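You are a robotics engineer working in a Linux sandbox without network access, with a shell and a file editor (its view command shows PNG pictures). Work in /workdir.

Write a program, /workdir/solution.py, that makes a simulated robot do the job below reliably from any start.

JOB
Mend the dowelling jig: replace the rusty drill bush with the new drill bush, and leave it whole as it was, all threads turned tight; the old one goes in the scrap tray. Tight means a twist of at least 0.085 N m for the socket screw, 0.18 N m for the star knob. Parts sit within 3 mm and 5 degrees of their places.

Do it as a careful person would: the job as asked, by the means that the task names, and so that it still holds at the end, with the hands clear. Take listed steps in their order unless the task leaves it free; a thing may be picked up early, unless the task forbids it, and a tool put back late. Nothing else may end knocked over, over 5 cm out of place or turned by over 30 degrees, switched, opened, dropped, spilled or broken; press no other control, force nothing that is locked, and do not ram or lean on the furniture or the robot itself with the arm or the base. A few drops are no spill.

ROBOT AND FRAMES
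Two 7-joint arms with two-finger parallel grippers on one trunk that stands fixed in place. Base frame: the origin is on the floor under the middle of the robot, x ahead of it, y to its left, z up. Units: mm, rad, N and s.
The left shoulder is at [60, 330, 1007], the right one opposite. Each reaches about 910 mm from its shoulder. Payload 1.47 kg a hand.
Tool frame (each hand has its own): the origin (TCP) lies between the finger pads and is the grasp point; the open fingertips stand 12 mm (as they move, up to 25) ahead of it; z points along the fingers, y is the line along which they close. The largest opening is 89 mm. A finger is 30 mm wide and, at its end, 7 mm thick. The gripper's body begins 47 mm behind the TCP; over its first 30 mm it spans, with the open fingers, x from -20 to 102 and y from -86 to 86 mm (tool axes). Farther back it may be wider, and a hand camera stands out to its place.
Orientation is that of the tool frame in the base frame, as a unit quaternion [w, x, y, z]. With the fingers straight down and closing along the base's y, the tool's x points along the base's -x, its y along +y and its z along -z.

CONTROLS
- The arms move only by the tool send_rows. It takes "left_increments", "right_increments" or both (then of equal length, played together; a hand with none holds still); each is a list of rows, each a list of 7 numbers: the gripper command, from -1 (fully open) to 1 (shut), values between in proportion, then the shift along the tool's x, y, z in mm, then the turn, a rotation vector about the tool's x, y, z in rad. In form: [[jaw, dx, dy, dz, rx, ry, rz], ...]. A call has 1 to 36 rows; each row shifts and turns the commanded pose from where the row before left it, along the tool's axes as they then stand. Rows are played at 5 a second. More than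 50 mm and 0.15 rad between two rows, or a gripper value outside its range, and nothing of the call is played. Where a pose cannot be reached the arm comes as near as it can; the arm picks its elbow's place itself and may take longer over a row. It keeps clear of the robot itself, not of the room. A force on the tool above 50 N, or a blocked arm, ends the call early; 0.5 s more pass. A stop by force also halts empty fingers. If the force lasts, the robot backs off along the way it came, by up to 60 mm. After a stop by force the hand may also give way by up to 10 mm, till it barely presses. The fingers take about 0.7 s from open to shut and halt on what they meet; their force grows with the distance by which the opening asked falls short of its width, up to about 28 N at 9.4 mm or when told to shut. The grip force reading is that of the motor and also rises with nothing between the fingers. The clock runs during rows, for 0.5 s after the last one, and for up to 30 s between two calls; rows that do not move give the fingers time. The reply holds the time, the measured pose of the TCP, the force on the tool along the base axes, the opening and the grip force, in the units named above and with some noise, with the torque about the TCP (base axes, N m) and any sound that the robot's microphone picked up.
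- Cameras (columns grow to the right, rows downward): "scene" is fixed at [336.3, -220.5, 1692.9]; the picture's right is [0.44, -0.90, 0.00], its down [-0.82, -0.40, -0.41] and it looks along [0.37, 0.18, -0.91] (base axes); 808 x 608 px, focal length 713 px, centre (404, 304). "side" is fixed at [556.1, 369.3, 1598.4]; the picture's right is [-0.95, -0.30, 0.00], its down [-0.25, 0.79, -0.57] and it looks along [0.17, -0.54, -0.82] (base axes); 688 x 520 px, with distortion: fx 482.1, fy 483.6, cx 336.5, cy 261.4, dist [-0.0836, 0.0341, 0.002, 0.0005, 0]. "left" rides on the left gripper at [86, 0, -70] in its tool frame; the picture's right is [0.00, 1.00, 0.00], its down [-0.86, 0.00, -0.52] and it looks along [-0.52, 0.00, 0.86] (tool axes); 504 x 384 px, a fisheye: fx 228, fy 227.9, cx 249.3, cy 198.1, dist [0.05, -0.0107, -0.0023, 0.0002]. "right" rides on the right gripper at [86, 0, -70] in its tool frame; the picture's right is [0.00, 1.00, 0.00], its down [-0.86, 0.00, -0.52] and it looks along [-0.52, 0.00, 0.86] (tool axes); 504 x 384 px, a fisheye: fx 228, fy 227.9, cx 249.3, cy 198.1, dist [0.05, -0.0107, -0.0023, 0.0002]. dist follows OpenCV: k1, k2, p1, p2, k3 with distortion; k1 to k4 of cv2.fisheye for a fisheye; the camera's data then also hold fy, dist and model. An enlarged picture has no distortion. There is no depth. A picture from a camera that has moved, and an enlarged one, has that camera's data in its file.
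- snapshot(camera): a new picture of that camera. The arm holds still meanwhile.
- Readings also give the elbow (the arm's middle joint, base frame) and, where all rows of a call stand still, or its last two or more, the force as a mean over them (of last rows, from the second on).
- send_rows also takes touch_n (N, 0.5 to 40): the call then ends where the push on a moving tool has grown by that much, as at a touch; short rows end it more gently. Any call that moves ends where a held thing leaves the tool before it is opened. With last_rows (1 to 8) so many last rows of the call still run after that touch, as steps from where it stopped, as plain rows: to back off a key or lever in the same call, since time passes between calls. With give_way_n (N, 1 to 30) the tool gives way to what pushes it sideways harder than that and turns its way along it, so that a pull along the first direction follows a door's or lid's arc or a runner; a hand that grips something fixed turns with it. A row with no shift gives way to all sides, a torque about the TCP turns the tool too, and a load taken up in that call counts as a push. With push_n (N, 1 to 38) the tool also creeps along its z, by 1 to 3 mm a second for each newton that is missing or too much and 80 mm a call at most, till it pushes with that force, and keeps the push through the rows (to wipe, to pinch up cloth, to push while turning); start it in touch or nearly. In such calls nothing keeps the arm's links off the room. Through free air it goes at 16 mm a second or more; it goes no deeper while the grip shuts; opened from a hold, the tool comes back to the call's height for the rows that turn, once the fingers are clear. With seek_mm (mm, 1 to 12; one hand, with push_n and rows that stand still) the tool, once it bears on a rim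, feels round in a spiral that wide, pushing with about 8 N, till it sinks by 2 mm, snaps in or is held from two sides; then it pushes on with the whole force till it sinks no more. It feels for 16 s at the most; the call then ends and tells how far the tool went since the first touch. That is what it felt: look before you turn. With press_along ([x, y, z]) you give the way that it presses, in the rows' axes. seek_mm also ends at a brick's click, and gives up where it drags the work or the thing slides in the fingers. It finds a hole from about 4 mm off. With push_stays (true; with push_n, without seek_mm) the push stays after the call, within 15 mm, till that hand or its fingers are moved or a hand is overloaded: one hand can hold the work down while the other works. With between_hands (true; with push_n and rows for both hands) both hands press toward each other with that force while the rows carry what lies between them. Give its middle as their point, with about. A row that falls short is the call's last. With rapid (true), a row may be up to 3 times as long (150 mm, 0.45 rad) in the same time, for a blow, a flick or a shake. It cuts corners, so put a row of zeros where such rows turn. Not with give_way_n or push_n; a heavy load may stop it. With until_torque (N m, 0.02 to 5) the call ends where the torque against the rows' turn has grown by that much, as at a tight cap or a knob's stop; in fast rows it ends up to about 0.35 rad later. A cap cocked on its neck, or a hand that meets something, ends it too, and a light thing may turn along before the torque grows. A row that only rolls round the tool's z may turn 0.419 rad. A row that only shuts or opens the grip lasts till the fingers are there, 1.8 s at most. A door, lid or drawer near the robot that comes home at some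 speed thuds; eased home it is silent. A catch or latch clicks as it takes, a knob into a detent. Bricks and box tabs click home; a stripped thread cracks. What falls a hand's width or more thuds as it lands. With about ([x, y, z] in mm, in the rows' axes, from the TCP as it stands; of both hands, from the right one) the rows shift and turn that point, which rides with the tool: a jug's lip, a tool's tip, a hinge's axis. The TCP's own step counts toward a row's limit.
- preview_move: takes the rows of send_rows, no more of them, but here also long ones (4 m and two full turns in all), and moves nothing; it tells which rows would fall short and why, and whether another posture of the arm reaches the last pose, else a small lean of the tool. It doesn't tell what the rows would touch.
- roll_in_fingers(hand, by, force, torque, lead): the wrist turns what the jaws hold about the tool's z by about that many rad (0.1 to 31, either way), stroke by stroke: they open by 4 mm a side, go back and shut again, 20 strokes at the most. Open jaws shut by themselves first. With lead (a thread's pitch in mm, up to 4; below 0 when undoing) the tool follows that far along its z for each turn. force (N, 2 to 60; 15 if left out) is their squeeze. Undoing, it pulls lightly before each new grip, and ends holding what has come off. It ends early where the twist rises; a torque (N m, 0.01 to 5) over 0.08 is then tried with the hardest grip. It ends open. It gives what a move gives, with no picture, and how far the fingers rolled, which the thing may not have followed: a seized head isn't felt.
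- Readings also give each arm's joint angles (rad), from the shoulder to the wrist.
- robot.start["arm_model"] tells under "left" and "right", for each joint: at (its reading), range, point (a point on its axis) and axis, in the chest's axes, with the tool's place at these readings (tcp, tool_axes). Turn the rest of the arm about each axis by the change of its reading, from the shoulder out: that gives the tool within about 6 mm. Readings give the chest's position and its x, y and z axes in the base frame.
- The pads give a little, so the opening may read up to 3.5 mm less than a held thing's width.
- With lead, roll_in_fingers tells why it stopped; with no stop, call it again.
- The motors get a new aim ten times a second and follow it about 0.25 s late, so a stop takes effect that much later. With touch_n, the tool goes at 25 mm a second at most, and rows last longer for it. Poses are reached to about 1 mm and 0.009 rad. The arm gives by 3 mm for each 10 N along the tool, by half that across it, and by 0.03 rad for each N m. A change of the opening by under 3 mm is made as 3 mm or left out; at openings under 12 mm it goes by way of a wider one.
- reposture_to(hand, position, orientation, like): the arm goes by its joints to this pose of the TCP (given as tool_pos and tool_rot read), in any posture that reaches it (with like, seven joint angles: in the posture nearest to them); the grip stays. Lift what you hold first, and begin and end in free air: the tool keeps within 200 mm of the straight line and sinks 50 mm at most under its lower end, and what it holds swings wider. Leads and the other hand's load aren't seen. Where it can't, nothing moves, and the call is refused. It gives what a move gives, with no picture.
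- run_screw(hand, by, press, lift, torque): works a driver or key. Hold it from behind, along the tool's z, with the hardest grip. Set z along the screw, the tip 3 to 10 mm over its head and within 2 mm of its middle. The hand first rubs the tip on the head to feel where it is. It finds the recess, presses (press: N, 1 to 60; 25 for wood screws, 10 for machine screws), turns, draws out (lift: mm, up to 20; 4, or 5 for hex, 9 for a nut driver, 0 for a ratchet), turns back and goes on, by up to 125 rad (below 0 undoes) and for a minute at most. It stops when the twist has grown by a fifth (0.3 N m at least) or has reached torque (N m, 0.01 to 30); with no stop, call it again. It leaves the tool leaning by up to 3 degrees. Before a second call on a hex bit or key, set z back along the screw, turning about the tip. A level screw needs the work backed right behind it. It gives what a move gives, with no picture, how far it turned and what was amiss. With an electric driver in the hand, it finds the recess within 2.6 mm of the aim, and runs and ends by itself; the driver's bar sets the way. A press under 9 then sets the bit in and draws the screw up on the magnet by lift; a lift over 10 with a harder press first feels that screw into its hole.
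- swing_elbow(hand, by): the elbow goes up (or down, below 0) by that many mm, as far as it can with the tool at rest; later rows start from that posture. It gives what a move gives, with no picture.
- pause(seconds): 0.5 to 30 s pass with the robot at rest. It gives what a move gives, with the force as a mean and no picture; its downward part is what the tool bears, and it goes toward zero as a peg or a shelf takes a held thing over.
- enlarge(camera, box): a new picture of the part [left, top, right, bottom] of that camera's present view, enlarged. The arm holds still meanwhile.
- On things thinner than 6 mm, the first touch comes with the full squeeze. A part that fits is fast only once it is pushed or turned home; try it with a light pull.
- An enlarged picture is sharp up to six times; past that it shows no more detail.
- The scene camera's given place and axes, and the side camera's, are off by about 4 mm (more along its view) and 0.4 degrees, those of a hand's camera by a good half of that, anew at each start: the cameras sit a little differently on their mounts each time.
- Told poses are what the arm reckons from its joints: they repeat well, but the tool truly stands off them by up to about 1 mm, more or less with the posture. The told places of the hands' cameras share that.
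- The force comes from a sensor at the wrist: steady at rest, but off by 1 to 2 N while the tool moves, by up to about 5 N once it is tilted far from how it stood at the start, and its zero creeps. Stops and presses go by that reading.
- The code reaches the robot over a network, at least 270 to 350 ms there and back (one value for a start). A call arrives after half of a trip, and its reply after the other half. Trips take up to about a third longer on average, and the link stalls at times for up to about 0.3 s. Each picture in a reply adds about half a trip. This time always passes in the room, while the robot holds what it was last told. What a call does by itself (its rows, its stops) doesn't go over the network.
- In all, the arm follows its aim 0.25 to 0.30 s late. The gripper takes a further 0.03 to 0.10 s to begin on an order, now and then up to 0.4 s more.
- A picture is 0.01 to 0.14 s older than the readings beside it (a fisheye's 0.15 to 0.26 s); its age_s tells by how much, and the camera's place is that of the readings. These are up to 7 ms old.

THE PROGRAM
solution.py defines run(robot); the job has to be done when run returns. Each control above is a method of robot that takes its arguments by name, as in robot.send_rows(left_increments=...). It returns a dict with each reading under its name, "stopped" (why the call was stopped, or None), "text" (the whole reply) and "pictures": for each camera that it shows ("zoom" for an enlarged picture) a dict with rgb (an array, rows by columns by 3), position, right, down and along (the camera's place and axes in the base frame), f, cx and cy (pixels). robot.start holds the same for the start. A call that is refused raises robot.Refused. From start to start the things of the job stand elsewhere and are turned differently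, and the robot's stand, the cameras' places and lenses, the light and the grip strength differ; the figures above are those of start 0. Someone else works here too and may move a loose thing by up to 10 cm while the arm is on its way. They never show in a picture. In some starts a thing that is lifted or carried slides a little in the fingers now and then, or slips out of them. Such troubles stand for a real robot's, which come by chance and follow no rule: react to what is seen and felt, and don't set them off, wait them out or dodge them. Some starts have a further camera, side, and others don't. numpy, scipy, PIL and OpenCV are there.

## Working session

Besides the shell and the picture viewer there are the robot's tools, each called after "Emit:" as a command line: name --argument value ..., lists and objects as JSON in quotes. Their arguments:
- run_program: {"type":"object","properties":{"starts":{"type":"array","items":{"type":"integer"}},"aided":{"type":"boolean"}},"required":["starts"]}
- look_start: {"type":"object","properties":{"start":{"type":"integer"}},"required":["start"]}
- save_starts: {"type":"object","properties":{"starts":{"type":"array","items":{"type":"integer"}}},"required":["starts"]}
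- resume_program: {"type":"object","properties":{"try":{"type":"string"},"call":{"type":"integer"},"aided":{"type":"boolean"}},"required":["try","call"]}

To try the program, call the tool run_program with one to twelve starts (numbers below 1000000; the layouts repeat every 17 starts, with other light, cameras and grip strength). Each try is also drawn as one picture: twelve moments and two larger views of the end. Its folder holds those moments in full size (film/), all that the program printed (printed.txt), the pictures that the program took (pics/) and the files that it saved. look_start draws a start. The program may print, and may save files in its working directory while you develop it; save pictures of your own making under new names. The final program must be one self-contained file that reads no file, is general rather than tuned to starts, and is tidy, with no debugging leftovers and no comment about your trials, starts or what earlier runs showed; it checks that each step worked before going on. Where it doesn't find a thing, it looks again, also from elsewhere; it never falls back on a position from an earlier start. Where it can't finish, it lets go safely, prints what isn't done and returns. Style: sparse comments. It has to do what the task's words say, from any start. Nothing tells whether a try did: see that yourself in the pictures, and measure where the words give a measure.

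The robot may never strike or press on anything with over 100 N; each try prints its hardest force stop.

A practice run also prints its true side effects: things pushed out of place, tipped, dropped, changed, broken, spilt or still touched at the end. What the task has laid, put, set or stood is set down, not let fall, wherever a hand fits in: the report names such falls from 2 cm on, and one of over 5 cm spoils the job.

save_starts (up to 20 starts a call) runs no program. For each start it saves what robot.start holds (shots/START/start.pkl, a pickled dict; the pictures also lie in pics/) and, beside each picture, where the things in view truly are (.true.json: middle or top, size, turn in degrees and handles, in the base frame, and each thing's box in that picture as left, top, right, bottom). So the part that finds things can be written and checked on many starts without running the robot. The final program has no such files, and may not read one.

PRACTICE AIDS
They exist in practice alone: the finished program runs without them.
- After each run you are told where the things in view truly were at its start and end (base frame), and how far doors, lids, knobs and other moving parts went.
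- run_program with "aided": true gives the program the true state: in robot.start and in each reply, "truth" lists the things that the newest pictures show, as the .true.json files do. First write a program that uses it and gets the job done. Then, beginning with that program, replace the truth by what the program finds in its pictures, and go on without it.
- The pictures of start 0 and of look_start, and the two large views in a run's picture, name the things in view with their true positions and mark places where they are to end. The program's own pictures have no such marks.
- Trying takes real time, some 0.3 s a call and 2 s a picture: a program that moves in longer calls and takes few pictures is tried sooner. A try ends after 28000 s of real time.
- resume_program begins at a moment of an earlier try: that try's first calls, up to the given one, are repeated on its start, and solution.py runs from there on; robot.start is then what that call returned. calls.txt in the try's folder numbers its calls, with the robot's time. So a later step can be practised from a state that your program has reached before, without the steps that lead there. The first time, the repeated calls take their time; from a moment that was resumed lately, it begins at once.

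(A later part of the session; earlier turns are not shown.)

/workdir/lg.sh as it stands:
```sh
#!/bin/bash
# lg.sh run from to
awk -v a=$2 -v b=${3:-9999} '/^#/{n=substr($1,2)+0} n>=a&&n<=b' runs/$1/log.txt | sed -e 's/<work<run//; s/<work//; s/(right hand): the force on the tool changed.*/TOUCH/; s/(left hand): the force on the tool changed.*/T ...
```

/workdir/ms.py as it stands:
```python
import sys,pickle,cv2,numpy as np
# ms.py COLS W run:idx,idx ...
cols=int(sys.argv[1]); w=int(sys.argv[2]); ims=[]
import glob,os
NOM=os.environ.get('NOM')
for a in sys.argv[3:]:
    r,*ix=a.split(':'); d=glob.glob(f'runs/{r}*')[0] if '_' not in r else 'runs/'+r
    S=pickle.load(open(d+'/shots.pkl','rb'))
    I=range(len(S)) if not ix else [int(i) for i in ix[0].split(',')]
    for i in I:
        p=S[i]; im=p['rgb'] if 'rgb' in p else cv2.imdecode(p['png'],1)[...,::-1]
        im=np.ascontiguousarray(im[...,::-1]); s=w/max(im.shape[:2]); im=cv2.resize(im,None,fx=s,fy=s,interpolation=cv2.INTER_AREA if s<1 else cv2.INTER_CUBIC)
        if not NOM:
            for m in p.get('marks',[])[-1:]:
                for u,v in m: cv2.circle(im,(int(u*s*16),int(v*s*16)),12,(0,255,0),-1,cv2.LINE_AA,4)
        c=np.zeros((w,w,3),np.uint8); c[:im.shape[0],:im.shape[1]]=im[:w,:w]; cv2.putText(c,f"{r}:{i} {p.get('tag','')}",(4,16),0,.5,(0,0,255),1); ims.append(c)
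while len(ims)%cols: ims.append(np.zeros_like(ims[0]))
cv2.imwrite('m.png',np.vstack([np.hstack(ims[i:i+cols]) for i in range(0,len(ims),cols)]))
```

Emit:
run_program --starts '[17,20,21,24,28,29,31,23]' --aided true

```text
start 17: the program ran to its end; ended at 688 s after 230 calls; force stops 0; side effects: none; picture: runs/029_start17/film.png
truly, at the start (base frame, mm): dowelling jig body middle [637.0, -106.0, 782.0], turned -43.0 degrees; drill bush middle [607.0, -91.0, 779.0], turned -43.0 degrees; drill bush middle [662.0, 167.0, 769.0], turned -64.0 degrees; drill bush middle [654.0, -135.0, 779.0], turned -43.0 degrees; keeper plate middle [637.0, -106.0, 792.0], turned -43.0 degrees; stop bar middle [649.0, -93.0, 801.0], turned -43.0 degrees; socket screw middle [589.0, -74.0, 786.0], turned -43.0 degrees; socket screw middle [672.0, -152.0, 786.0], turned -43.0 degrees; star knob middle [649.0, -93.0, 820.0], turned -43.0 degrees; rusty drill bush middle [630.0, -113.0, 779.0], turned -43.0 degrees; scrap tray top [790.0, -350.0, 753.0], turned -90.0 degrees; tee handle hex key middle [633.0, -349.0, 810.0], turned -90.0 degrees; jig repair job board middle [705.0, -100.0, 767.0], turned -90.0 degrees
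truly, at the end (base frame, mm): dowelling jig body middle [638.0, -106.0, 782.0], turned -43.0 degrees; drill bush middle [608.0, -91.0, 779.0], turned -42.0 degrees; drill bush middle [589.0, 70.0, 769.0], turned -81.0 degrees; drill bush middle [654.0, -135.0, 779.0], turned -42.0 degrees; keeper plate middle [655.0, -61.0, 775.0], turned -43.0 degrees; stop bar middle [619.0, -198.0, 757.0], turned -43.0 degrees; socket screw middle [607.0, -30.0, 777.0], turned -160.0 degrees; socket screw middle [694.0, -105.0, 781.0], turned -64.0 degrees; star knob middle [728.0, -188.0, 760.0], turned 17.0 degrees; rusty drill bush middle [631.0, -113.0, 779.0], turned -43.0 degrees; scrap tray top [790.0, -350.0, 753.0], turned -90.0 degrees; tee handle hex key middle [634.0, -349.0, 810.0], turned -90.0 degrees; buffing cloth middle [728.0, -659.0, 759.0], its own corners [[616.0, -683.0, 741.0], [723.0, -680.0, 741.0], [851.0, -581.0, 741.0], [709.0, -714.0, 762.0]], 20% lying open; scrap tray middle [790.0, -350.0, 760.0], turned -90.0 degrees
#214 INJECT slip keeper plate 77 over mat
#215   the keeper plate left the fingers
#221   there is no way to take the keeper plate
#223   there is no way to take the jig
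#223   there is no way to take the keeper plate
#225   there is no way to take the jig
#225   there is no way to take the keeper plate
#227   there is no way to take the jig
#227   there is no way to take the keeper plate
#229   there is no way to take the jig
#229 Not done: take the keeper plate off, tell the rusty bush, scrap the rusty bush, fit the new bush, fit the keeper plate, run the screws down, level the plate, turn the first screw home, turn the second screw home, tighten the first screw, tighten the second screw, put the key back, fit the stop bar, fit and tighten the knob, slide the jig back, see that the rusty bush is in the tray, take the hands away.

start 20: the program ran to its end; ended at 1276 s after 470 calls; force stops 0; side effects: none; picture: runs/029_start20/film.png
truly, at the start (base frame, mm): dowelling jig body middle [656.0, -158.0, 782.0], turned -147.0 degrees; drill bush middle [678.0, -132.0, 779.0], turned -147.0 degrees; drill bush middle [743.0, 171.0, 769.0], turned -42.0 degrees; drill bush middle [624.0, -167.0, 779.0], turned -147.0 degrees; keeper plate middle [656.0, -158.0, 792.0], turned -147.0 degrees; stop bar middle [665.0, -172.0, 801.0], turned -147.0 degrees; socket screw middle [699.0, -119.0, 786.0], turned -147.0 degrees; socket screw middle [603.0, -180.0, 786.0], turned -147.0 degrees; star knob middle [665.0, -172.0, 820.0], turned -147.0 degrees; rusty drill bush middle [651.0, -149.0, 779.0], turned -147.0 degrees; scrap tray top [790.0, -350.0, 753.0], turned -90.0 degrees; tee handle hex key middle [633.0, -349.0, 810.0], turned -90.0 degrees; scrap tray middle [790.0, -350.0, 760.0], turned -90.0 degrees; jig repair job board middle [705.0, -100.0, 767.0], turned -90.0 degrees
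truly, at the end (base frame, mm): dowelling jig body middle [656.0, -160.0, 782.0], turned -144.0 degrees; drill bush middle [677.0, -133.0, 779.0], turned -143.0 degrees; drill bush middle [651.0, -152.0, 779.0], turned -120.0 degrees; drill bush middle [625.0, -170.0, 779.0], turned -145.0 degrees; keeper plate middle [657.0, -160.0, 792.0], turned -144.0 degrees; stop bar middle [628.0, -89.0, 757.0], turned -145.0 degrees; socket screw middle [697.0, -119.0, 786.0], turned -65.0 degrees; socket screw middle [604.0, -185.0, 786.0], turned -18.0 degrees; star knob middle [600.0, -39.0, 760.0], turned -95.0 degrees; rusty drill bush middle [791.0, -350.0, 773.0], turned -148.0 degrees; scrap tray top [791.0, -350.0, 753.0], turned -90.0 degrees; buffing cloth middle [728.0, -659.0, 759.0], its own corners [[616.0, -683.0, 741.0], [723.0, -680.0, 741.0], [851.0, -581.0, 741.0], [709.0, -714.0, 762.0]], 20% lying open; scrap tray middle [791.0, -350.0, 760.0], turned -90.0 degrees; tee handle hex key middle [781.0, -235.0, 759.0], turned 68.0 degrees
#213 INJECT slip rusty bush 20 over mat
#214   the rusty bush left the fingers
#423 INJECT slip hex key 55 over mat
#424   the hex key left the fingers
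#448   the fingers met something over the hex key
#455   the fingers met something over the hex key
#461   the fingers met something over the hex key
#467   the fingers met something over the hex key
#469 Not done: tighten the first screw, tighten the second screw, put the key back, fit the stop bar, fit and tighten the knob, slide the jig back, see that the rusty bush is in the tray, take the hands away.

start 21: the program ran to its end; ended at 1333 s after 580 calls; force stops 0; side effects: none; picture: runs/029_start21/film.png
truly, at the start (base frame, mm): dowelling jig body middle [663.0, -128.0, 782.0], turned -135.0 degrees; drill bush middle [679.0, -98.0, 779.0], turned -135.0 degrees; drill bush middle [782.0, 184.0, 760.0], turned -19.0 degrees; drill bush middle [634.0, -143.0, 779.0], turned -135.0 degrees; keeper plate middle [664.0, -128.0, 792.0], turned -135.0 degrees; stop bar middle [675.0, -140.0, 801.0], turned -135.0 degrees; socket screw middle [697.0, -81.0, 786.0], turned -135.0 degrees; socket screw middle [616.0, -161.0, 786.0], turned -135.0 degrees; star knob middle [675.0, -140.0, 820.0], turned -135.0 degrees; rusty drill bush middle [656.0, -121.0, 779.0], turned -135.0 degrees; scrap tray top [790.0, -400.0, 753.0], turned -90.0 degrees; tee handle hex key middle [633.0, -399.0, 810.0], turned -90.0 degrees; jig repair job board middle [705.0, -150.0, 767.0], turned -90.0 degrees
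truly, at the end (base frame, mm): dowelling jig body middle [664.0, -129.0, 782.0], turned -136.0 degrees; drill bush middle [680.0, -99.0, 779.0], turned -133.0 degrees; drill bush middle [657.0, -121.0, 779.0], turned -92.0 degrees; drill bush middle [634.0, -143.0, 779.0], turned -137.0 degrees; keeper plate middle [664.0, -128.0, 792.0], turned -136.0 degrees; stop bar middle [675.0, -141.0, 801.0], turned -136.0 degrees; socket screw middle [698.0, -82.0, 786.0], turned -56.0 degrees; socket screw middle [616.0, -161.0, 786.0], turned -28.0 degrees; star knob middle [676.0, -141.0, 820.0], turned -50.0 degrees; rusty drill bush middle [791.0, -399.0, 773.0], turned 107.0 degrees; scrap tray top [791.0, -400.0, 753.0], turned -90.0 degrees; tee handle hex key middle [637.0, -400.0, 810.0], turned -90.0 degrees; buffing cloth middle [728.0, -709.0, 759.0], its own corners [[616.0, -733.0, 741.0], [723.0, -730.0, 741.0], [851.0, -631.0, 741.0], [709.0, -764.0, 762.0]], 20% lying open; scrap tray middle [791.0, -400.0, 760.0], turned -90.0 degrees
#237 INJECT slip new bush 37 over mat
#238   the new bush left the fingers
#580 The jig is mended.

start 24: the program ran to its end; ended at 1777 s after 718 calls; force stops 0; side effects: none; picture: runs/029_start24/film.png
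truly, at the start (base frame, mm): dowelling jig body middle [688.0, 12.0, 782.0], turned -76.0 degrees; drill bush middle [671.0, 41.0, 779.0], turned -76.0 degrees; drill bush middle [685.0, 138.0, 769.0], turned -2.0 degrees; drill bush middle [686.0, -21.0, 779.0], turned -76.0 degrees; keeper plate middle [688.0, 12.0, 792.0], turned -76.0 degrees; stop bar middle [705.0, 16.0, 801.0], turned -76.0 degrees; socket screw middle [665.0, 65.0, 786.0], turned -76.0 degrees; socket screw middle [692.0, -46.0, 786.0], turned -76.0 degrees; star knob middle [705.0, 16.0, 820.0], turned -76.0 degrees; rusty drill bush middle [679.0, 10.0, 779.0], turned -76.0 degrees; scrap tray top [790.0, -350.0, 753.0], turned -90.0 degrees; tee handle hex key middle [633.0, -349.0, 810.0], turned -90.0 degrees; jig repair job board middle [705.0, -100.0, 767.0], turned -90.0 degrees
truly, at the end (base frame, mm): dowelling jig body middle [685.0, 10.0, 782.0], turned -77.0 degrees; drill bush middle [668.0, 38.0, 779.0], turned -78.0 degrees; drill bush middle [675.0, 8.0, 779.0], turned -8.0 degrees; drill bush middle [683.0, -24.0, 779.0], turned -78.0 degrees; keeper plate middle [685.0, 10.0, 792.0], turned -77.0 degrees; stop bar middle [702.0, 13.0, 801.0], turned -77.0 degrees; socket screw middle [663.0, 63.0, 786.0], turned -31.0 degrees; socket screw middle [688.0, -48.0, 786.0], turned 94.0 degrees; star knob middle [702.0, 14.0, 820.0], turned -58.0 degrees; rusty drill bush middle [783.0, -349.0, 773.0], turned -95.0 degrees; scrap tray top [783.0, -349.0, 753.0], turned -91.0 degrees; tee handle hex key middle [629.0, -346.0, 810.0], turned 89.0 degrees; buffing cloth middle [728.0, -659.0, 759.0], its own corners [[616.0, -683.0, 741.0], [723.0, -680.0, 741.0], [851.0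, -581.0, 741.0], [709.0, -714.0, 762.0]], 20% lying open; scrap tray middle [783.0, -349.0, 760.0], turned -91.0 degrees
#103 INJECT slip stop bar 65 over mat
#104   the stop bar left the fingers
#250 INJECT slip rusty bush 25 over mat
#251   the rusty bush left the fingers
#466 INJECT slip hex key 60 over mat
#467   the hex key left the fingers
#718 The jig is mended.

start 28: the program ran to its end; ended at 1670 s after 680 calls; force stops 0; side effects: none; picture: runs/029_start28/film.png
truly, at the start (base frame, mm): dowelling jig body middle [644.0, 41.0, 782.0], turned -83.0 degrees; drill bush middle [630.0, 71.0, 779.0], turned -83.0 degrees; drill bush middle [734.0, 241.0, 769.0], turned 176.0 degrees; drill bush middle [638.0, 8.0, 779.0], turned -83.0 degrees; keeper plate middle [644.0, 41.0, 792.0], turned -83.0 degrees; stop bar middle [661.0, 43.0, 801.0], turned -83.0 degrees; socket screw middle [628.0, 96.0, 786.0], turned -83.0 degrees; socket screw middle [641.0, -17.0, 786.0], turned -83.0 degrees; star knob middle [661.0, 43.0, 820.0], turned -83.0 degrees; rusty drill bush middle [634.0, 39.0, 779.0], turned -83.0 degrees; scrap tray top [790.0, -300.0, 753.0], turned -90.0 degrees; tee handle hex key middle [633.0, -299.0, 810.0], turned -90.0 degrees; jig repair job board middle [705.0, -50.0, 767.0], turned -90.0 degrees
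truly, at the end (base frame, mm): dowelling jig body middle [642.0, 37.0, 782.0], turned -84.0 degrees; drill bush middle [629.0, 67.0, 779.0], turned -81.0 degrees; drill bush middle [632.0, 36.0, 779.0], turned 129.0 degrees; drill bush middle [636.0, 4.0, 779.0], turned -86.0 degrees; keeper plate middle [642.0, 37.0, 792.0], turned -84.0 degrees; stop bar middle [660.0, 39.0, 801.0], turned -84.0 degrees; socket screw middle [626.0, 93.0, 786.0], turned 83.0 degrees; socket screw middle [638.0, -21.0, 786.0], turned 13.0 degrees; star knob middle [659.0, 39.0, 820.0], turned 9.0 degrees; rusty drill bush middle [791.0, -299.0, 773.0], turned -32.0 degrees; scrap tray top [791.0, -300.0, 753.0], turned -90.0 degrees; buffing cloth middle [728.0, -609.0, 759.0], its own corners [[616.0, -633.0, 741.0], [723.0, -630.0, 741.0], [851.0, -531.0, 741.0], [709.0, -664.0, 762.0]], 20% lying open; tee handle hex key middle [636.0, -299.0, 810.0], turned -90.0 degrees; scrap tray middle [791.0, -300.0, 760.0], turned -90.0 degrees
#100 INJECT slip stop bar 51 over mat
#101   the stop bar left the fingers
#268 INJECT slip new bush 13 over mat
#269   the new bush left the fingers
#439 INJECT slip hex key 9 over mat
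#440   the hex key left the fingers
#452   the right arm did not get there (stopped in row 1 (right hand): the force on the tool changed by as much as was asked; the commanded pose now lies on the row's line, as far along as the tool got)
#577 INJECT moved stop bar [ 59. -20.   0.]
#580   the stop bar is not where it was
#680 The jig is mended.

start 29: the program ran to its end; ended at 1225 s after 465 calls; force stops 0; side effects: none; picture: runs/029_start29/film.png
truly, at the start (base frame, mm): dowelling jig body middle [671.0, 27.0, 782.0], turned -63.0 degrees; drill bush middle [648.0, 52.0, 779.0], turned -63.0 degrees; drill bush middle [758.0, 246.0, 760.0], turned 16.0 degrees; drill bush middle [677.0, -6.0, 779.0], turned -63.0 degrees; keeper plate middle [671.0, 28.0, 792.0], turned -63.0 degrees; stop bar middle [687.0, 35.0, 801.0], turned -63.0 degrees; socket screw middle [637.0, 74.0, 786.0], turned -63.0 degrees; socket screw middle [688.0, -28.0, 786.0], turned -63.0 degrees; star knob middle [687.0, 35.0, 820.0], turned -63.0 degrees; rusty drill bush middle [662.0, 23.0, 779.0], turned -63.0 degrees; scrap tray top [790.0, -350.0, 753.0], turned -90.0 degrees; tee handle hex key middle [633.0, -349.0, 810.0], turned -90.0 degrees
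truly, at the end (base frame, mm): dowelling jig body middle [645.0, -6.0, 782.0], turned -62.0 degrees; drill bush middle [622.0, 18.0, 779.0], turned -62.0 degrees; drill bush middle [637.0, -11.0, 779.0], turned -12.0 degrees; drill bush middle [651.0, -39.0, 779.0], turned -61.0 degrees; keeper plate middle [646.0, -6.0, 792.0], turned -62.0 degrees; stop bar middle [717.0, -151.0, 757.0], turned -62.0 degrees; socket screw middle [610.0, 40.0, 787.0], turned -148.0 degrees; socket screw middle [663.0, -61.0, 787.0], turned -168.0 degrees; star knob middle [587.0, -51.0, 760.0], turned 39.0 degrees; rusty drill bush middle [791.0, -350.0, 773.0], turned -84.0 degrees; scrap tray top [790.0, -350.0, 753.0], turned -90.0 degrees; tee handle hex key middle [634.0, -349.0, 810.0], turned -90.0 degrees; buffing cloth middle [728.0, -659.0, 759.0], its own corners [[616.0, -683.0, 741.0], [723.0, -680.0, 741.0], [851.0, -581.0, 741.0], [709.0, -714.0, 762.0]], 20% lying open; scrap tray middle [790.0, -350.0, 760.0], turned -90.0 degrees
#104 INJECT slip stop bar 4 over mat
#105   the stop bar left the fingers
#250 INJECT slip rusty bush 29 over mat
#251   the rusty bush left the fingers
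#276 INJECT slip new bush 44 over mat
#277   the new bush left the fingers
#298 INJECT slip keeper plate 35 over mat
#299   the keeper plate left the fingers
#397   there is no way to take the socket screw
#413   there is no way to take the socket screw
#426   there is no way to take the socket screw
#439   there is no way to take the socket screw
#452   there is no way to take the socket screw
#464 Not done: level the plate, turn the first screw home, turn the second screw home, tighten the first screw, tighten the second screw, put the key back, fit the stop bar, fit and tighten the knob, slide the jig back, see that the rusty bush is in the tray, take the hands away.

start 31: the program ran to its end; ended at 1806 s after 695 calls; force stops 0; side effects: none; picture: runs/029_start31/film.png
truly, at the start (base frame, mm): dowelling jig body middle [701.0, -91.0, 782.0], turned -134.0 degrees; drill bush middle [716.0, -61.0, 779.0], turned -134.0 degrees; drill bush middle [713.0, 149.0, 769.0], turned -61.0 degrees; drill bush middle [672.0, -107.0, 779.0], turned -134.0 degrees; keeper plate middle [701.0, -91.0, 792.0], turned -134.0 degrees; stop bar middle [713.0, -103.0, 801.0], turned -134.0 degrees; socket screw middle [733.0, -43.0, 786.0], turned -134.0 degrees; socket screw middle [654.0, -125.0, 786.0], turned -134.0 degrees; star knob middle [713.0, -103.0, 820.0], turned -134.0 degrees; rusty drill bush middle [694.0, -84.0, 779.0], turned -134.0 degrees; scrap tray top [790.0, -350.0, 753.0], turned -90.0 degrees; tee handle hex key middle [633.0, -349.0, 810.0], turned -90.0 degrees; jig repair job board middle [705.0, -100.0, 767.0], turned -90.0 degrees
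truly, at the end (base frame, mm): dowelling jig body middle [700.0, -92.0, 782.0], turned -133.0 degrees; drill bush middle [714.0, -62.0, 779.0], turned -131.0 degrees; drill bush middle [692.0, -85.0, 779.0], turned -135.0 degrees; drill bush middle [670.0, -108.0, 779.0], turned -133.0 degrees; keeper plate middle [700.0, -92.0, 792.0], turned -133.0 degrees; stop bar middle [713.0, -104.0, 801.0], turned -133.0 degrees; socket screw middle [731.0, -44.0, 786.0], turned -71.0 degrees; socket screw middle [653.0, -127.0, 786.0], turned -18.0 degrees; star knob middle [712.0, -104.0, 820.0], turned 54.0 degrees; rusty drill bush middle [789.0, -350.0, 773.0], turned 105.0 degrees; scrap tray top [788.0, -351.0, 753.0], turned -90.0 degrees; tee handle hex key middle [634.0, -349.0, 810.0], turned 91.0 degrees; buffing cloth middle [728.0, -659.0, 759.0], its own corners [[616.0, -683.0, 741.0], [723.0, -680.0, 741.0], [851.0, -581.0, 741.0], [709.0, -714.0, 762.0]], 20% lying open; scrap tray middle [788.0, -351.0, 760.0], turned -90.0 degrees
#89 INJECT slip star knob 51 over mat
#90   the star knob left the fingers
#104 INJECT slip stop bar 76 over mat
#105   the stop bar left the fingers
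#226 INJECT slip keeper plate 14 over mat
#227   the keeper plate left the fingers
#432 INJECT slip hex key 50 over mat
#433   the hex key left the fingers
#594 INJECT moved stop bar [-0. 50.  0.]
#597   the stop bar is not where it was
#695 The jig is mended.

start 23: the program ran to its end; ended at 2064 s after 794 calls; force stops 0; side effects: none; picture: runs/029_start23/film.png
truly, at the start (base frame, mm): dowelling jig body middle [634.0, -168.0, 782.0], turned -124.0 degrees; drill bush middle [643.0, -136.0, 779.0], turned -124.0 degrees; drill bush middle [826.0, 93.0, 769.0], turned 37.0 degrees; drill bush middle [607.0, -189.0, 779.0], turned -124.0 degrees; keeper plate middle [634.0, -168.0, 792.0], turned -124.0 degrees; stop bar middle [648.0, -177.0, 801.0], turned -124.0 degrees; socket screw middle [657.0, -115.0, 786.0], turned -124.0 degrees; socket screw middle [593.0, -209.0, 786.0], turned -124.0 degrees; star knob middle [648.0, -177.0, 820.0], turned -124.0 degrees; rusty drill bush middle [625.0, -162.0, 779.0], turned -124.0 degrees; scrap tray top [790.0, -450.0, 753.0], turned -90.0 degrees; tee handle hex key middle [633.0, -449.0, 810.0], turned -90.0 degrees; jig repair job board middle [705.0, -200.0, 767.0], turned -90.0 degrees
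truly, at the end (base frame, mm): dowelling jig body middle [637.0, -160.0, 782.0], turned -173.0 degrees; drill bush middle [667.0, -146.0, 779.0], turned -173.0 degrees; drill bush middle [636.0, -150.0, 779.0], turned -71.0 degrees; drill bush middle [604.0, -154.0, 779.0], turned -180.0 degrees; keeper plate middle [637.0, -160.0, 792.0], turned -173.0 degrees; stop bar middle [639.0, -177.0, 801.0], turned -173.0 degrees; socket screw middle [692.0, -143.0, 786.0], turned -107.0 degrees; socket screw middle [579.0, -157.0, 786.0], turned -56.0 degrees; star knob middle [639.0, -177.0, 820.0], turned 118.0 degrees; rusty drill bush middle [780.0, -449.0, 773.0], turned 89.0 degrees; scrap tray top [780.0, -448.0, 753.0], turned -91.0 degrees; tee handle hex key middle [625.0, -445.0, 810.0], turned 89.0 degrees; scrap tray middle [780.0, -448.0, 760.0], turned -91.0 degrees; buffing cloth middle [728.0, -759.0, 759.0], its own corners [[616.0, -783.0, 741.0], [723.0, -780.0, 741.0], [851.0, -681.0, 741.0], [709.0, -814.0, 762.0]], 20% lying open; jig repair job board middle [700.0, -196.0, 767.0], turned -91.0 degrees
#39 INJECT slip new bush 10 over mat
#40   the new bush left the fingers
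#207 INJECT slip keeper plate 69 over mat
#208   the keeper plate left the fingers
#271 INJECT moved keeper plate [-50. -40.   0.]
#274   the keeper plate is not where it was
#478 INJECT slip hex key 62 over mat
#479   the hex key left the fingers
#682 INJECT slip star knob 68 over mat
#683   the star knob left the fingers
#706   the jig is not where it was
#794 The jig is mended.
```

```bash
cd /workdir; W=200 ./lg.sh 029_start17 208 230 | grep -v "^ *twist" | head -60
```

```text
#208 570s r shut<take<shift<fetch x1 p[ 639.7 -104.4 807.6] tilt5.5 r 1.14 w52.0 F[-0.5 0.7 -0.2] Tz0.01 
#209 571s r move<take<shift<fetch x1 p[ 637.7 -105.9 807.8] tilt0.2 r 1.13 w52.0 F[-0.3 0.6 -0.6] Tz-0.02 
#210 572s r draw_out<take<shift<fetch x3 {'touch_n': 5} p[ 637.7 -105.9 819.1] tilt0.3 r 1.13 w52.0 F[-0.8 0.7 -2.3] Tz-0.01 
#211 574s r draw_out<take<shift<fetch x3 {'touch_n': 5} p[ 637.6 -106. 830.7] tilt0.3 r 1.13 w52.0 F[-0.6 0.5 -2.3] Tz-0.01 
#212 575s r draw_out<take<shift<fetch x3 {'touch_n': 5} p[ 637.8 -105.8 841.3] tilt0.3 r 1.13 w52.0 F[-0.7 0.5 -2.4] Tz-0.01 
#213 577s r draw_out<take<shift<fetch x3 {'touch_n': 5} p[ 637.7 -106.1 844.7] tilt0.3 r 1.13 w52.0 F[-0.6 0.4 -2.3] Tz-0.01 
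#214 580s r travel<go<put<shift x4 {'touch_n': 8} p[651.9 -61. 851.3] tilt0.3 r 1.18 w52.0 F[-0.6 0.6 -2.1] Tz0.0 
>>> INJECT slip keeper plate
#215 582s r travel<go<put<shift x2 p[651.7 -61. 851. ] tilt0.3 r 1.18 w61.6 F[-0.7 0.5 -0.6] Tz0.0 
>>> the keeper plate left the fingers
#216 583s r release<recover<make_safe<mend x1 p[651.7 -61. 851. ] tilt0.3 r 1.18 w61.6 F[-0.7 0.5 -0.3] Tz0.0 
#217 585s r move<recover<make_safe<mend x5 p[652.2 -61.2 890.8] tilt0.3 r 1.18 w61.6 F[-0.5 0.5 -0.4] Tz0.0 
 confirm keeper plate near c[651.7 -60.8 835.8] yaw -43.3 tilt 0.3 | err [12.7 44.2 43.8] ty -43.0 tilt 5
#218 587s r travel<go<confirm<find x9 p[652. -61.5 899.3] tilt0.3 r -0.00 w88.4 F[-0.4 0.5 -0.2] Tz-0.01 
#219 enlarge right [139, 51, 369, 281] confirm<find<find
#220 601s r travel<go<confirm<find x15 p[651.4 -60.5 899. ] tilt0.1 r 2.00 w88.4 F[-0.6 0.5 -0.2] Tz-0.01 
#221 enlarge right [134, 59, 352, 277] confirm<find<find
 adopt keeper plate 0.65 c[654.9 -59.9 774.1] yaw -42.9 tilt 48.1 | err [-0.1 1.1 -0.9] ty -43.0 tilt 48
 confirm[28] keeper plate True views 2 seated False c[654.9 -59.9 774.1] yaw -42.9 tilt 48.1 | err [-0.1 1.1 -0.9] ty -43.0 tilt 48 39.8s
 plan keeper plate NONE 0.0s
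 plan keeper plate NONE 0.0s
 plan keeper plate NONE 0.0s
 plan keeper plate NONE 0.0s
 plan keeper plate NONE 0.0s
>>> there is no way to take the keeper plate
 confirm keeper plate near c[654.9 -59.9 774.1] yaw -42.9 tilt 48.1 | err [-0.1 1.1 -0.9] ty -43.0 tilt 48
#222 636s r travel<go<confirm<find x15 p[654.5 -59.1 899.7] tilt0.3 r 0.00 w88.4 F[-0.6 0.7 -0.2] Tz-0.02 
#223 enlarge right [144, 58, 356, 269] confirm<find<find
 adopt keeper plate 0.84 c[655.1 -60.4 774.1] yaw -42.9 tilt 48.1 | err [ 0.1 0.6 -0.9] ty -43.0 tilt 48
 confirm[29] keeper plate True views 1 seated False c[655.1 -60.4 774.1] yaw -42.9 tilt 48.1 | err [ 0.1 0.6 -0.9] ty -43.0 tilt 48 9.1s
 plan jig NONE 0.0s
>>> there is no way to take the jig
 plan keeper plate NONE 0.0s
 plan keeper plate NONE 0.0s
 plan keeper plate NONE 0.0s
 plan keeper plate NONE 0.0s
 plan keeper plate NONE 0.0s
>>> there is no way to take the keeper plate
 confirm keeper plate near c[655.1 -60.4 774.1] yaw -42.9 tilt 48.1 | err [ 0.1 0.6 -0.9] ty -43.0 tilt 48
#224 648s r travel<go<confirm<find x1 p[655.4 -60. 898.3] tilt0.4 r 0.00 w88.4 F[-0.4 0.5 -0.1] Tz0.0 
#225 enlarge right [143, 57, 356, 269] confirm<find<find
 adopt keeper plate 0.84 c[655. -60.5 774.1] yaw -42.9 tilt 48.1 | err [ 0. 0.5 -0.9] ty -43.0 tilt 48
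 confirm[30] keeper plate True views 1 seated False c[655. -60.5 774.1] yaw -42.9 tilt 48.1 | err [ 0. 0.5 -0.9] ty -43.0 tilt 48 8.7s
 plan jig NONE 0.0s
>>> there is no way to take the jig
 plan keeper plate NONE 0.0s
 plan keeper plate NONE 0.0s
 plan keeper plate NONE 0.0s
 plan keeper plate NONE 0.0s
 plan keeper plate NONE 0.0s
>>> there is no way to take the keeper plate
 confirm keeper plate near c[655. -60.5 774.1] yaw -42.9 tilt 48.1 | err [ 0. 0.5 -0.9] ty -43.0 tilt 48
#226 660s r travel<go<confirm<find x1 p[655.1 -60.6 899.2] tilt0.3 r 0.00 w88.9 F[-0.6 0.5 -0.5] Tz-0.01 
#227 enlarge right [143, 58, 355, 269] confirm<find<find
 adopt keeper plate 0.85 c[655.3 -60.3 774.1] yaw -42.9 tilt 48.1 | err [ 0.3 0.7 -0.9] ty -43.0 tilt 48
 confirm[31] keeper plate True views 1 seated False c[655.3 -60.3 774.1] yaw -42.9 tilt 48.1 | err [ 0.3 0.7 -0.9] ty -43.0 tilt 48 8.5s
 plan jig NONE 0.0s
>>> there is no way to take the jig
 plan keeper plate NONE 0.0s
 plan keeper plate NONE 0.0s
```

```bash
cd /workdir; W=200 ./lg.sh 029_start20 420 456 | grep -v "^ *twist" | head -70
```

```text
#420 1077s r draw_out<take<take_key<socket x3 {'touch_n': 5} p[ 634.5 -348.3 883.3] tilt0.5 r 1.56 w19.9 F[-0.1 0. -1.1] Tz0.04 
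#421 1079s r draw_out<take<take_key<socket x3 {'touch_n': 5} p[ 634.2 -348.2 895.1] tilt0.5 r 1.56 w19.9 F[ 0.4 0. -1.5] Tz0.02 
#422 1080s r draw_out<take<take_key<socket x3 {'touch_n': 5} p[ 634.8 -347.9 904.2] tilt0.5 r 1.56 w19.9 F[ 0. 0.3 -1.2] Tz0.03 
#423 1083s r travel<go<aim<socket x4 {'touch_n': 8} p[ 639.7 -334. 910.9] tilt0.5 r 1.32 w19.7 F[ 0. 0. -1.2] Tz0.02 
>>> INJECT slip hex key
#424 1084s r travel<go<aim<socket x2 p[ 639.8 -333.6 911.1] tilt0.5 r 1.32 w28.8 F[ 0.1 0.3 -0.9] Tz0.03 
>>> the hex key left the fingers
 confirm hex key near c[ 640. -333. 860.3] yaw 104.2 tilt 0.5 | err [ 6. 16. 50.3] ty -90.0 tilt 2
#425 1088s r travel<go<confirm<find x11 p[ 639.9 -333.3 960.8] tilt0.3 r 0.00 w88.3 F[ 0.2 0.6 -0.7] Tz0.03 
#426 enlarge right [140, 39, 355, 255] confirm<find<find
#427 1107s r travel<go<confirm<find x15 p[ 640.1 -333.3 960.8] tilt0.5 r 1.99 w88.3 F[ 0.1 0.4 -1. ] Tz0.03 
#428 enlarge right [128, 36, 365, 273] confirm<find<find
#429 1136s r travel<go<confirm<find x30 p[ 640.3 -333. 960.8] tilt0.1 r -2.00 w88.3 F[ 0.3 -0.5 -0.8] Tz0.02 
#430 enlarge right [129, 35, 369, 275] confirm<find<find
 confirm[64] hex key False views 3 seated False c[ 640. -333. 860.3] yaw 104.2 tilt 0.5 | err [-19. -59. 101.3] ty 23.0 tilt 90 70.2s
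#431 1171s r travel<park<leave<search x18 p[ 579.2 -539.7 978.4] tilt0.3 r 0.00 w88.3 F[ 0.9 0.3 -0.4] Tz0.02 
#432 enlarge scene [40, 0, 674, 608] locate_board<follow_board<search
#433 enlarge scene [407, 296, 609, 498] search<search<find
 scan[66] hex key 0.90 c[ 659.3 -274.3 759.5] yaw -157.2 tilt 90.0 | err [ 0.3 -0.3 0.5] ty 23.0 tilt 90 2.2s
 scan[66] hex key 0.85 c[ 653.2 -272.9 803.5] yaw -157.6 tilt 90.0 | err [-5.8 1.1 44.5] ty 23.0 tilt 90 2.2s
 scan[66] hex key 0.31 c[ 602.7 -222.3 759.5] yaw 22.7 tilt 90.0 | err [-56.3 51.7 0.5] ty 23.0 tilt 90 2.2s
 confirm hex key near c[ 659.3 -274.3 759.5] yaw -157.2 tilt 90.0 | err [ 0.3 -0.3 0.5] ty 23.0 tilt 90
#434 1180s r travel<go<confirm<search x12 p[ 641.3 -233. 898.1] tilt0.4 r 0.00 w88.3 F[ 0.9 0.4 -0.6] Tz0.04 
#435 enlarge right [109, 15, 389, 296] confirm<search<search
 adopt hex key 0.86 c[ 659.9 -274.9 759.5] yaw -157.3 tilt 90.0 | err [ 0.9 -0.9 0.5] ty 23.0 tilt 90
 confirm[67] hex key True views 1 seated False c[ 659.9 -274.9 759.5] yaw -157.3 tilt 90.0 | err [ 0.9 -0.9 0.5] ty 23.0 tilt 90 11.6s
 plan hex key NONE 0.1s
 plan hex key NONE 0.2s
 plan hex key right w76 at [ 736. -217. 773.] slope 40 roll 0.84 -> [ 640. -362. 858.] slope 50 roll 1.16 0.1s
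 plan hex key NONE 0.1s
 plan hex key NONE 0.1s
 plan hex key NONE 0.1s
 plan hex key NONE 0.2s
 plan hex key NONE 0.1s
 plan hex key NONE 0.2s
 plan hex key NONE 0.1s
 plan hex key right w76 at [ 686. -269. 773.] slope 40 roll -0.50 -> [ 640. -362. 858.] slope 50 roll 1.16 0.2s
 plan hex key NONE 0.2s
 plan hex key NONE 0.1s
 plan hex key NONE 0.1s
 plan hex key NONE 0.2s
 plan hex key right w76 at [ 687. -279. 772.] slope 40 roll -0.53 -> [ 640. -361. 857.] slope 50 roll 1.16 0.2s
 plan hex key NONE 0.1s
 plan hex key NONE 0.2s
 plan hex key NONE 0.2s
 plan hex key NONE 0.2s
 plan hex key NONE 0.1s
 plan hex key NONE 0.1s
 plan hex key NONE 0.1s
 plan hex key right w76 at [ 726. -227. 773.] slope 40 roll 0.83 -> [ 640. -362. 858.] slope 50 roll 1.16 0.1s
 plan hex key right w76 at [ 736. -227. 773.] slope 40 roll 0.82 -> [ 640. -362. 858.] slope 50 roll 1.16 0.1s
 plan hex key NONE 0.1s
 plan hex key right w76 at [ 687. -259. 772.] slope 40 roll -0.84 -> [ 640. -361. 857.] slope 50 roll 1.16 0.2s
 plan hex key right w76 at [ 677. -269. 772.] slope 40 roll -0.87 -> [ 640. -361. 857.] slope 50 roll 1.16 0.2s
 plan hex key right w76 at [ 677. -279. 772.] slope 40 roll -0.89 -> [ 640. -361. 857.] slope 50 roll 1.16 0.2s
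 plan hex key NONE 0.2s
 plan hex key right w76 at [ 717. -239. 772.] slope 40 roll -1.10 -> [ 640. -361. 857.] slope 50 roll 1.16 0.1s
 plan hex key NONE 0.1s
 plan hex key right w76 at [ 707. -239. 772.] slope 40 roll -1.10 -> [ 640. -361. 857.] slope 50 roll 1.16 0.1s
 plan hex key right w76 at [ 737. -239. 772.] slope 40 roll -1.10 -> [ 640. -361. 857.] slope 50 roll 1.16 0.1s
 plan hex key right w76 at [ 737. -220. 773.] slope 40 roll -1.07 -> [ 640. -362. 858.] slope 50 roll 1.16 0.1s
 plan hex key right w76 at [ 726. -240. 773.] slope 40 roll -0.80 -> [ 640. -362. 858.] slope 50 roll 1.16 0.1s
 plan hex key right w76 at [ 688. -259. 772.] slope 40 roll -1.14 -> [ 640. -361. 857.] slope 50 roll 1.16 0.1s
 plan hex key right w76 at [ 678. -269. 772.] slope 40 roll -1.15 -> [ 640. -361. 857.] slope 50 roll 1.16 0.1s
 plan hex key NONE 0.1s
 plan hex key right w76 at [ 668. -279. 772.] slope 40 roll -1.17 -> [ 640. -361. 857.] slope 50 roll 1.16 0.2s
 plan hex key right w76 at [ 738. -219. 772.] slope 40 roll -1.31 -> [ 640. -361. 857.] slope 50 roll 1.16 0.1s
 plan hex key right w76 at [ 667. -246. 773.] slope 40 roll 1.57 -> [ 640. -362. 858.] slope 50 roll 1.16 0.1s
 plan hex key right w76 at [ 737. -207. 772.] slope 40 roll 1.14 -> [ 640. -361. 857.] slope 50 roll 1.16 0.1s
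 plan hex key NONE 0.1s
```

```bash
cd /workdir; W=200 ./lg.sh 029_start20 435 456 | grep -v "^ *twist" | awk '/^ plan/{p=$0;next} {if(p)print p; p=""; print}' | head -50; NOM=1 python3 ms.py 4 400 029_start17:27,029_start17:28,029_start20:68,029_start20:69,029_start20:70,029_start20:71,029_start20:72,029_start20:73
```

```text
#435 enlarge right [109, 15, 389, 296] confirm<search<search
 adopt hex key 0.86 c[ 659.9 -274.9 759.5] yaw -157.3 tilt 90.0 | err [ 0.9 -0.9 0.5] ty 23.0 tilt 90
 confirm[67] hex key True views 1 seated False c[ 659.9 -274.9 759.5] yaw -157.3 tilt 90.0 | err [ 0.9 -0.9 0.5] ty 23.0 tilt 90 11.6s
 plan hex key right w76 at [ 642. -233. 770.] slope 0 roll 1.34 -> [ 738. -218. 770.] slope 0 roll 0.55 0.1s
#436 1206s r travel<go<approach<approach x11 p[ 642.1 -232.3 868.5] tilt0.4 r 1.34 w88.3 F[ 0.3 -0.1 -0.4] Tz0.02 
#437 enlarge right [167, 37, 332, 201] measure<see<approach
 match[68] hex key 0.89 moved 0.6 c[ 659.3 -274.7 759.5] yaw -157.2 tilt 90.0 | err [ 0.3 -0.7 0.5] ty 23.0 tilt 90
#438 1209s r move<approach<approach<take x4 p[ 640.4 -232.7 799.2] tilt0.2 r 1.34 w88.3 F[ 0.3 -0.1 -0.7] Tz0.03 
 settled [ 1.11 0.44 -0.2 ] 
#439 1211s r feel<approach<approach<take x8 {'touch_n': 4.0} p[ 642.2 -232.3 769.1] tilt0.2 r 1.34 w88.3 F[ 0.2 -0.2 -0.3] Tz0.04 
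#440 1213s r shut<take<shift<bring x1 p[ 642. -232.4 769.4] tilt0.2 r 1.34 w76.1 F[ 0.1 -0.4 0. ] Tz0.03 
#441 1221s r travel<go<put<shift x13 {'touch_n': 8} p[ 738.6 -218.1 777.2] tilt0.2 r 0.55 w76.1 F[ 0.1 -0.2 -0.8] Tz0.03 
#442 1223s r feel<put<shift<bring x7 {'touch_n': 3} p[ 739.1 -217.7 769.4] tilt0.1 r 0.55 w76.1 F[ 0.5 0.5 -0.3] Tz0.03 row 6 TOUCH
#443 1225s r release<let_go<put<shift x1 p[ 739.1 -217.8 769.4] tilt0.2 r 0.55 w88.1 F[ 0.2 0.3 -0.4] Tz0.02 
#444 1226s r move<withdraw<let_go<put x3 p[ 739.3 -217.1 806.3] tilt0.2 r 0.55 w88.1 F[ 0.4 -0.3 -0.7] Tz0.04 
 plan hex key right w76 at [ 737. -217. 773.] slope 40 roll 0.84 -> [ 640. -362. 858.] slope 50 roll 1.16 0.1s
#445 1229s r travel<go<approach<approach x9 p[ 736. -217.2 869.7] tilt40.3 r 0.83 w88.1 F[-1. 1.3 1.1] Tz-0.03 
#446 enlarge right [180, 140, 316, 275] measure<see<approach
 match[69] hex key 0.92 moved 0.3 c[ 781.3 -234.9 759.5] yaw -112.4 tilt 90.0 | err [0.3 0.1 0.5] ty 68.0 tilt 90
#447 1232s r move<approach<approach<take x4 p[ 718.4 -209.8 795.2] tilt40.1 r 0.87 w88.1 F[-1. 1.1 1.1] Tz-0.01 
 settled [0.46 0.67 0.84] 
#448 1235s r feel<approach<approach<take x13 {'touch_n': 4.0} p[ 733.7 -214.8 776.7] tilt40.1 r 0.85 w88.1 F[-1.1 1.1 0.9] Tz-0.01 row 13 TOUCH
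>>> the fingers met something over the hex key
#449 1236s r release<recover<make_safe<mend x1 p[ 733.7 -214.5 776.7] tilt40.1 r 0.85 w88.1 F[-1.4 1.2 1.3] Tz-0.01 
#450 1238s r move<recover<make_safe<mend x5 p[ 734.2 -214.8 816.4] tilt40.1 r 0.85 w88.1 F[-1.5 1.1 0.8] Tz-0.01 
 plan hex key right w76 at [ 737. -216. 773.] slope 40 roll 0.84 -> [ 640. -362. 858.] slope 50 roll 1.16 0.1s
#451 1240s r travel<go<approach<approach x2 p[ 736.9 -217. 868.7] tilt39.5 r 0.83 w88.1 F[-1.3 1.2 1.1] Tz-0.01 
#452 enlarge right [180, 138, 317, 275] measure<see<approach
 match[70] hex key 0.87 moved 0.3 c[ 781.1 -235.2 759.5] yaw -112.4 tilt 90.0 | err [ 0.1 -0.2 0.5] ty 68.0 tilt 90
#453 1242s r move<approach<approach<take x4 p[ 719. -210.2 797.2] tilt40.0 r 0.87 w88.1 F[-1.5 1.2 0.8] Tz0.01 
#454 1243s r settle<approach<approach<take x1 p[ 718.4 -208.8 796.1] tilt39.9 r 0.87 w88.1 F[-1.1 1. 1.1] Tz0.0 
 settled [ 0.28 -0.73 -0.06] 
#455 1247s r feel<approach<approach<take x13 {'touch_n': 4.0} p[ 733.2 -215.5 776.6] tilt39.9 r 0.84 w88.1 F[-2. 1. 1.2] Tz0.04 row 13 TOUCH
>>> the fingers met something over the hex key
#456 1248s r release<recover<make_safe<mend x1 p[ 733.3 -215.3 776.7] tilt39.9 r 0.85 w88.1 F[-1.6 1.1 1.2] Tz0.02 Traceback (most recent call last):
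  File "/workdir/ms.py", line 9, in <module>
    I=range(len(S)) if not ix else [int(i) for i in ix[0].split(',')]
                                    ~~~^^^
ValueError: invalid literal for int() with base 10: '029_start17'
```

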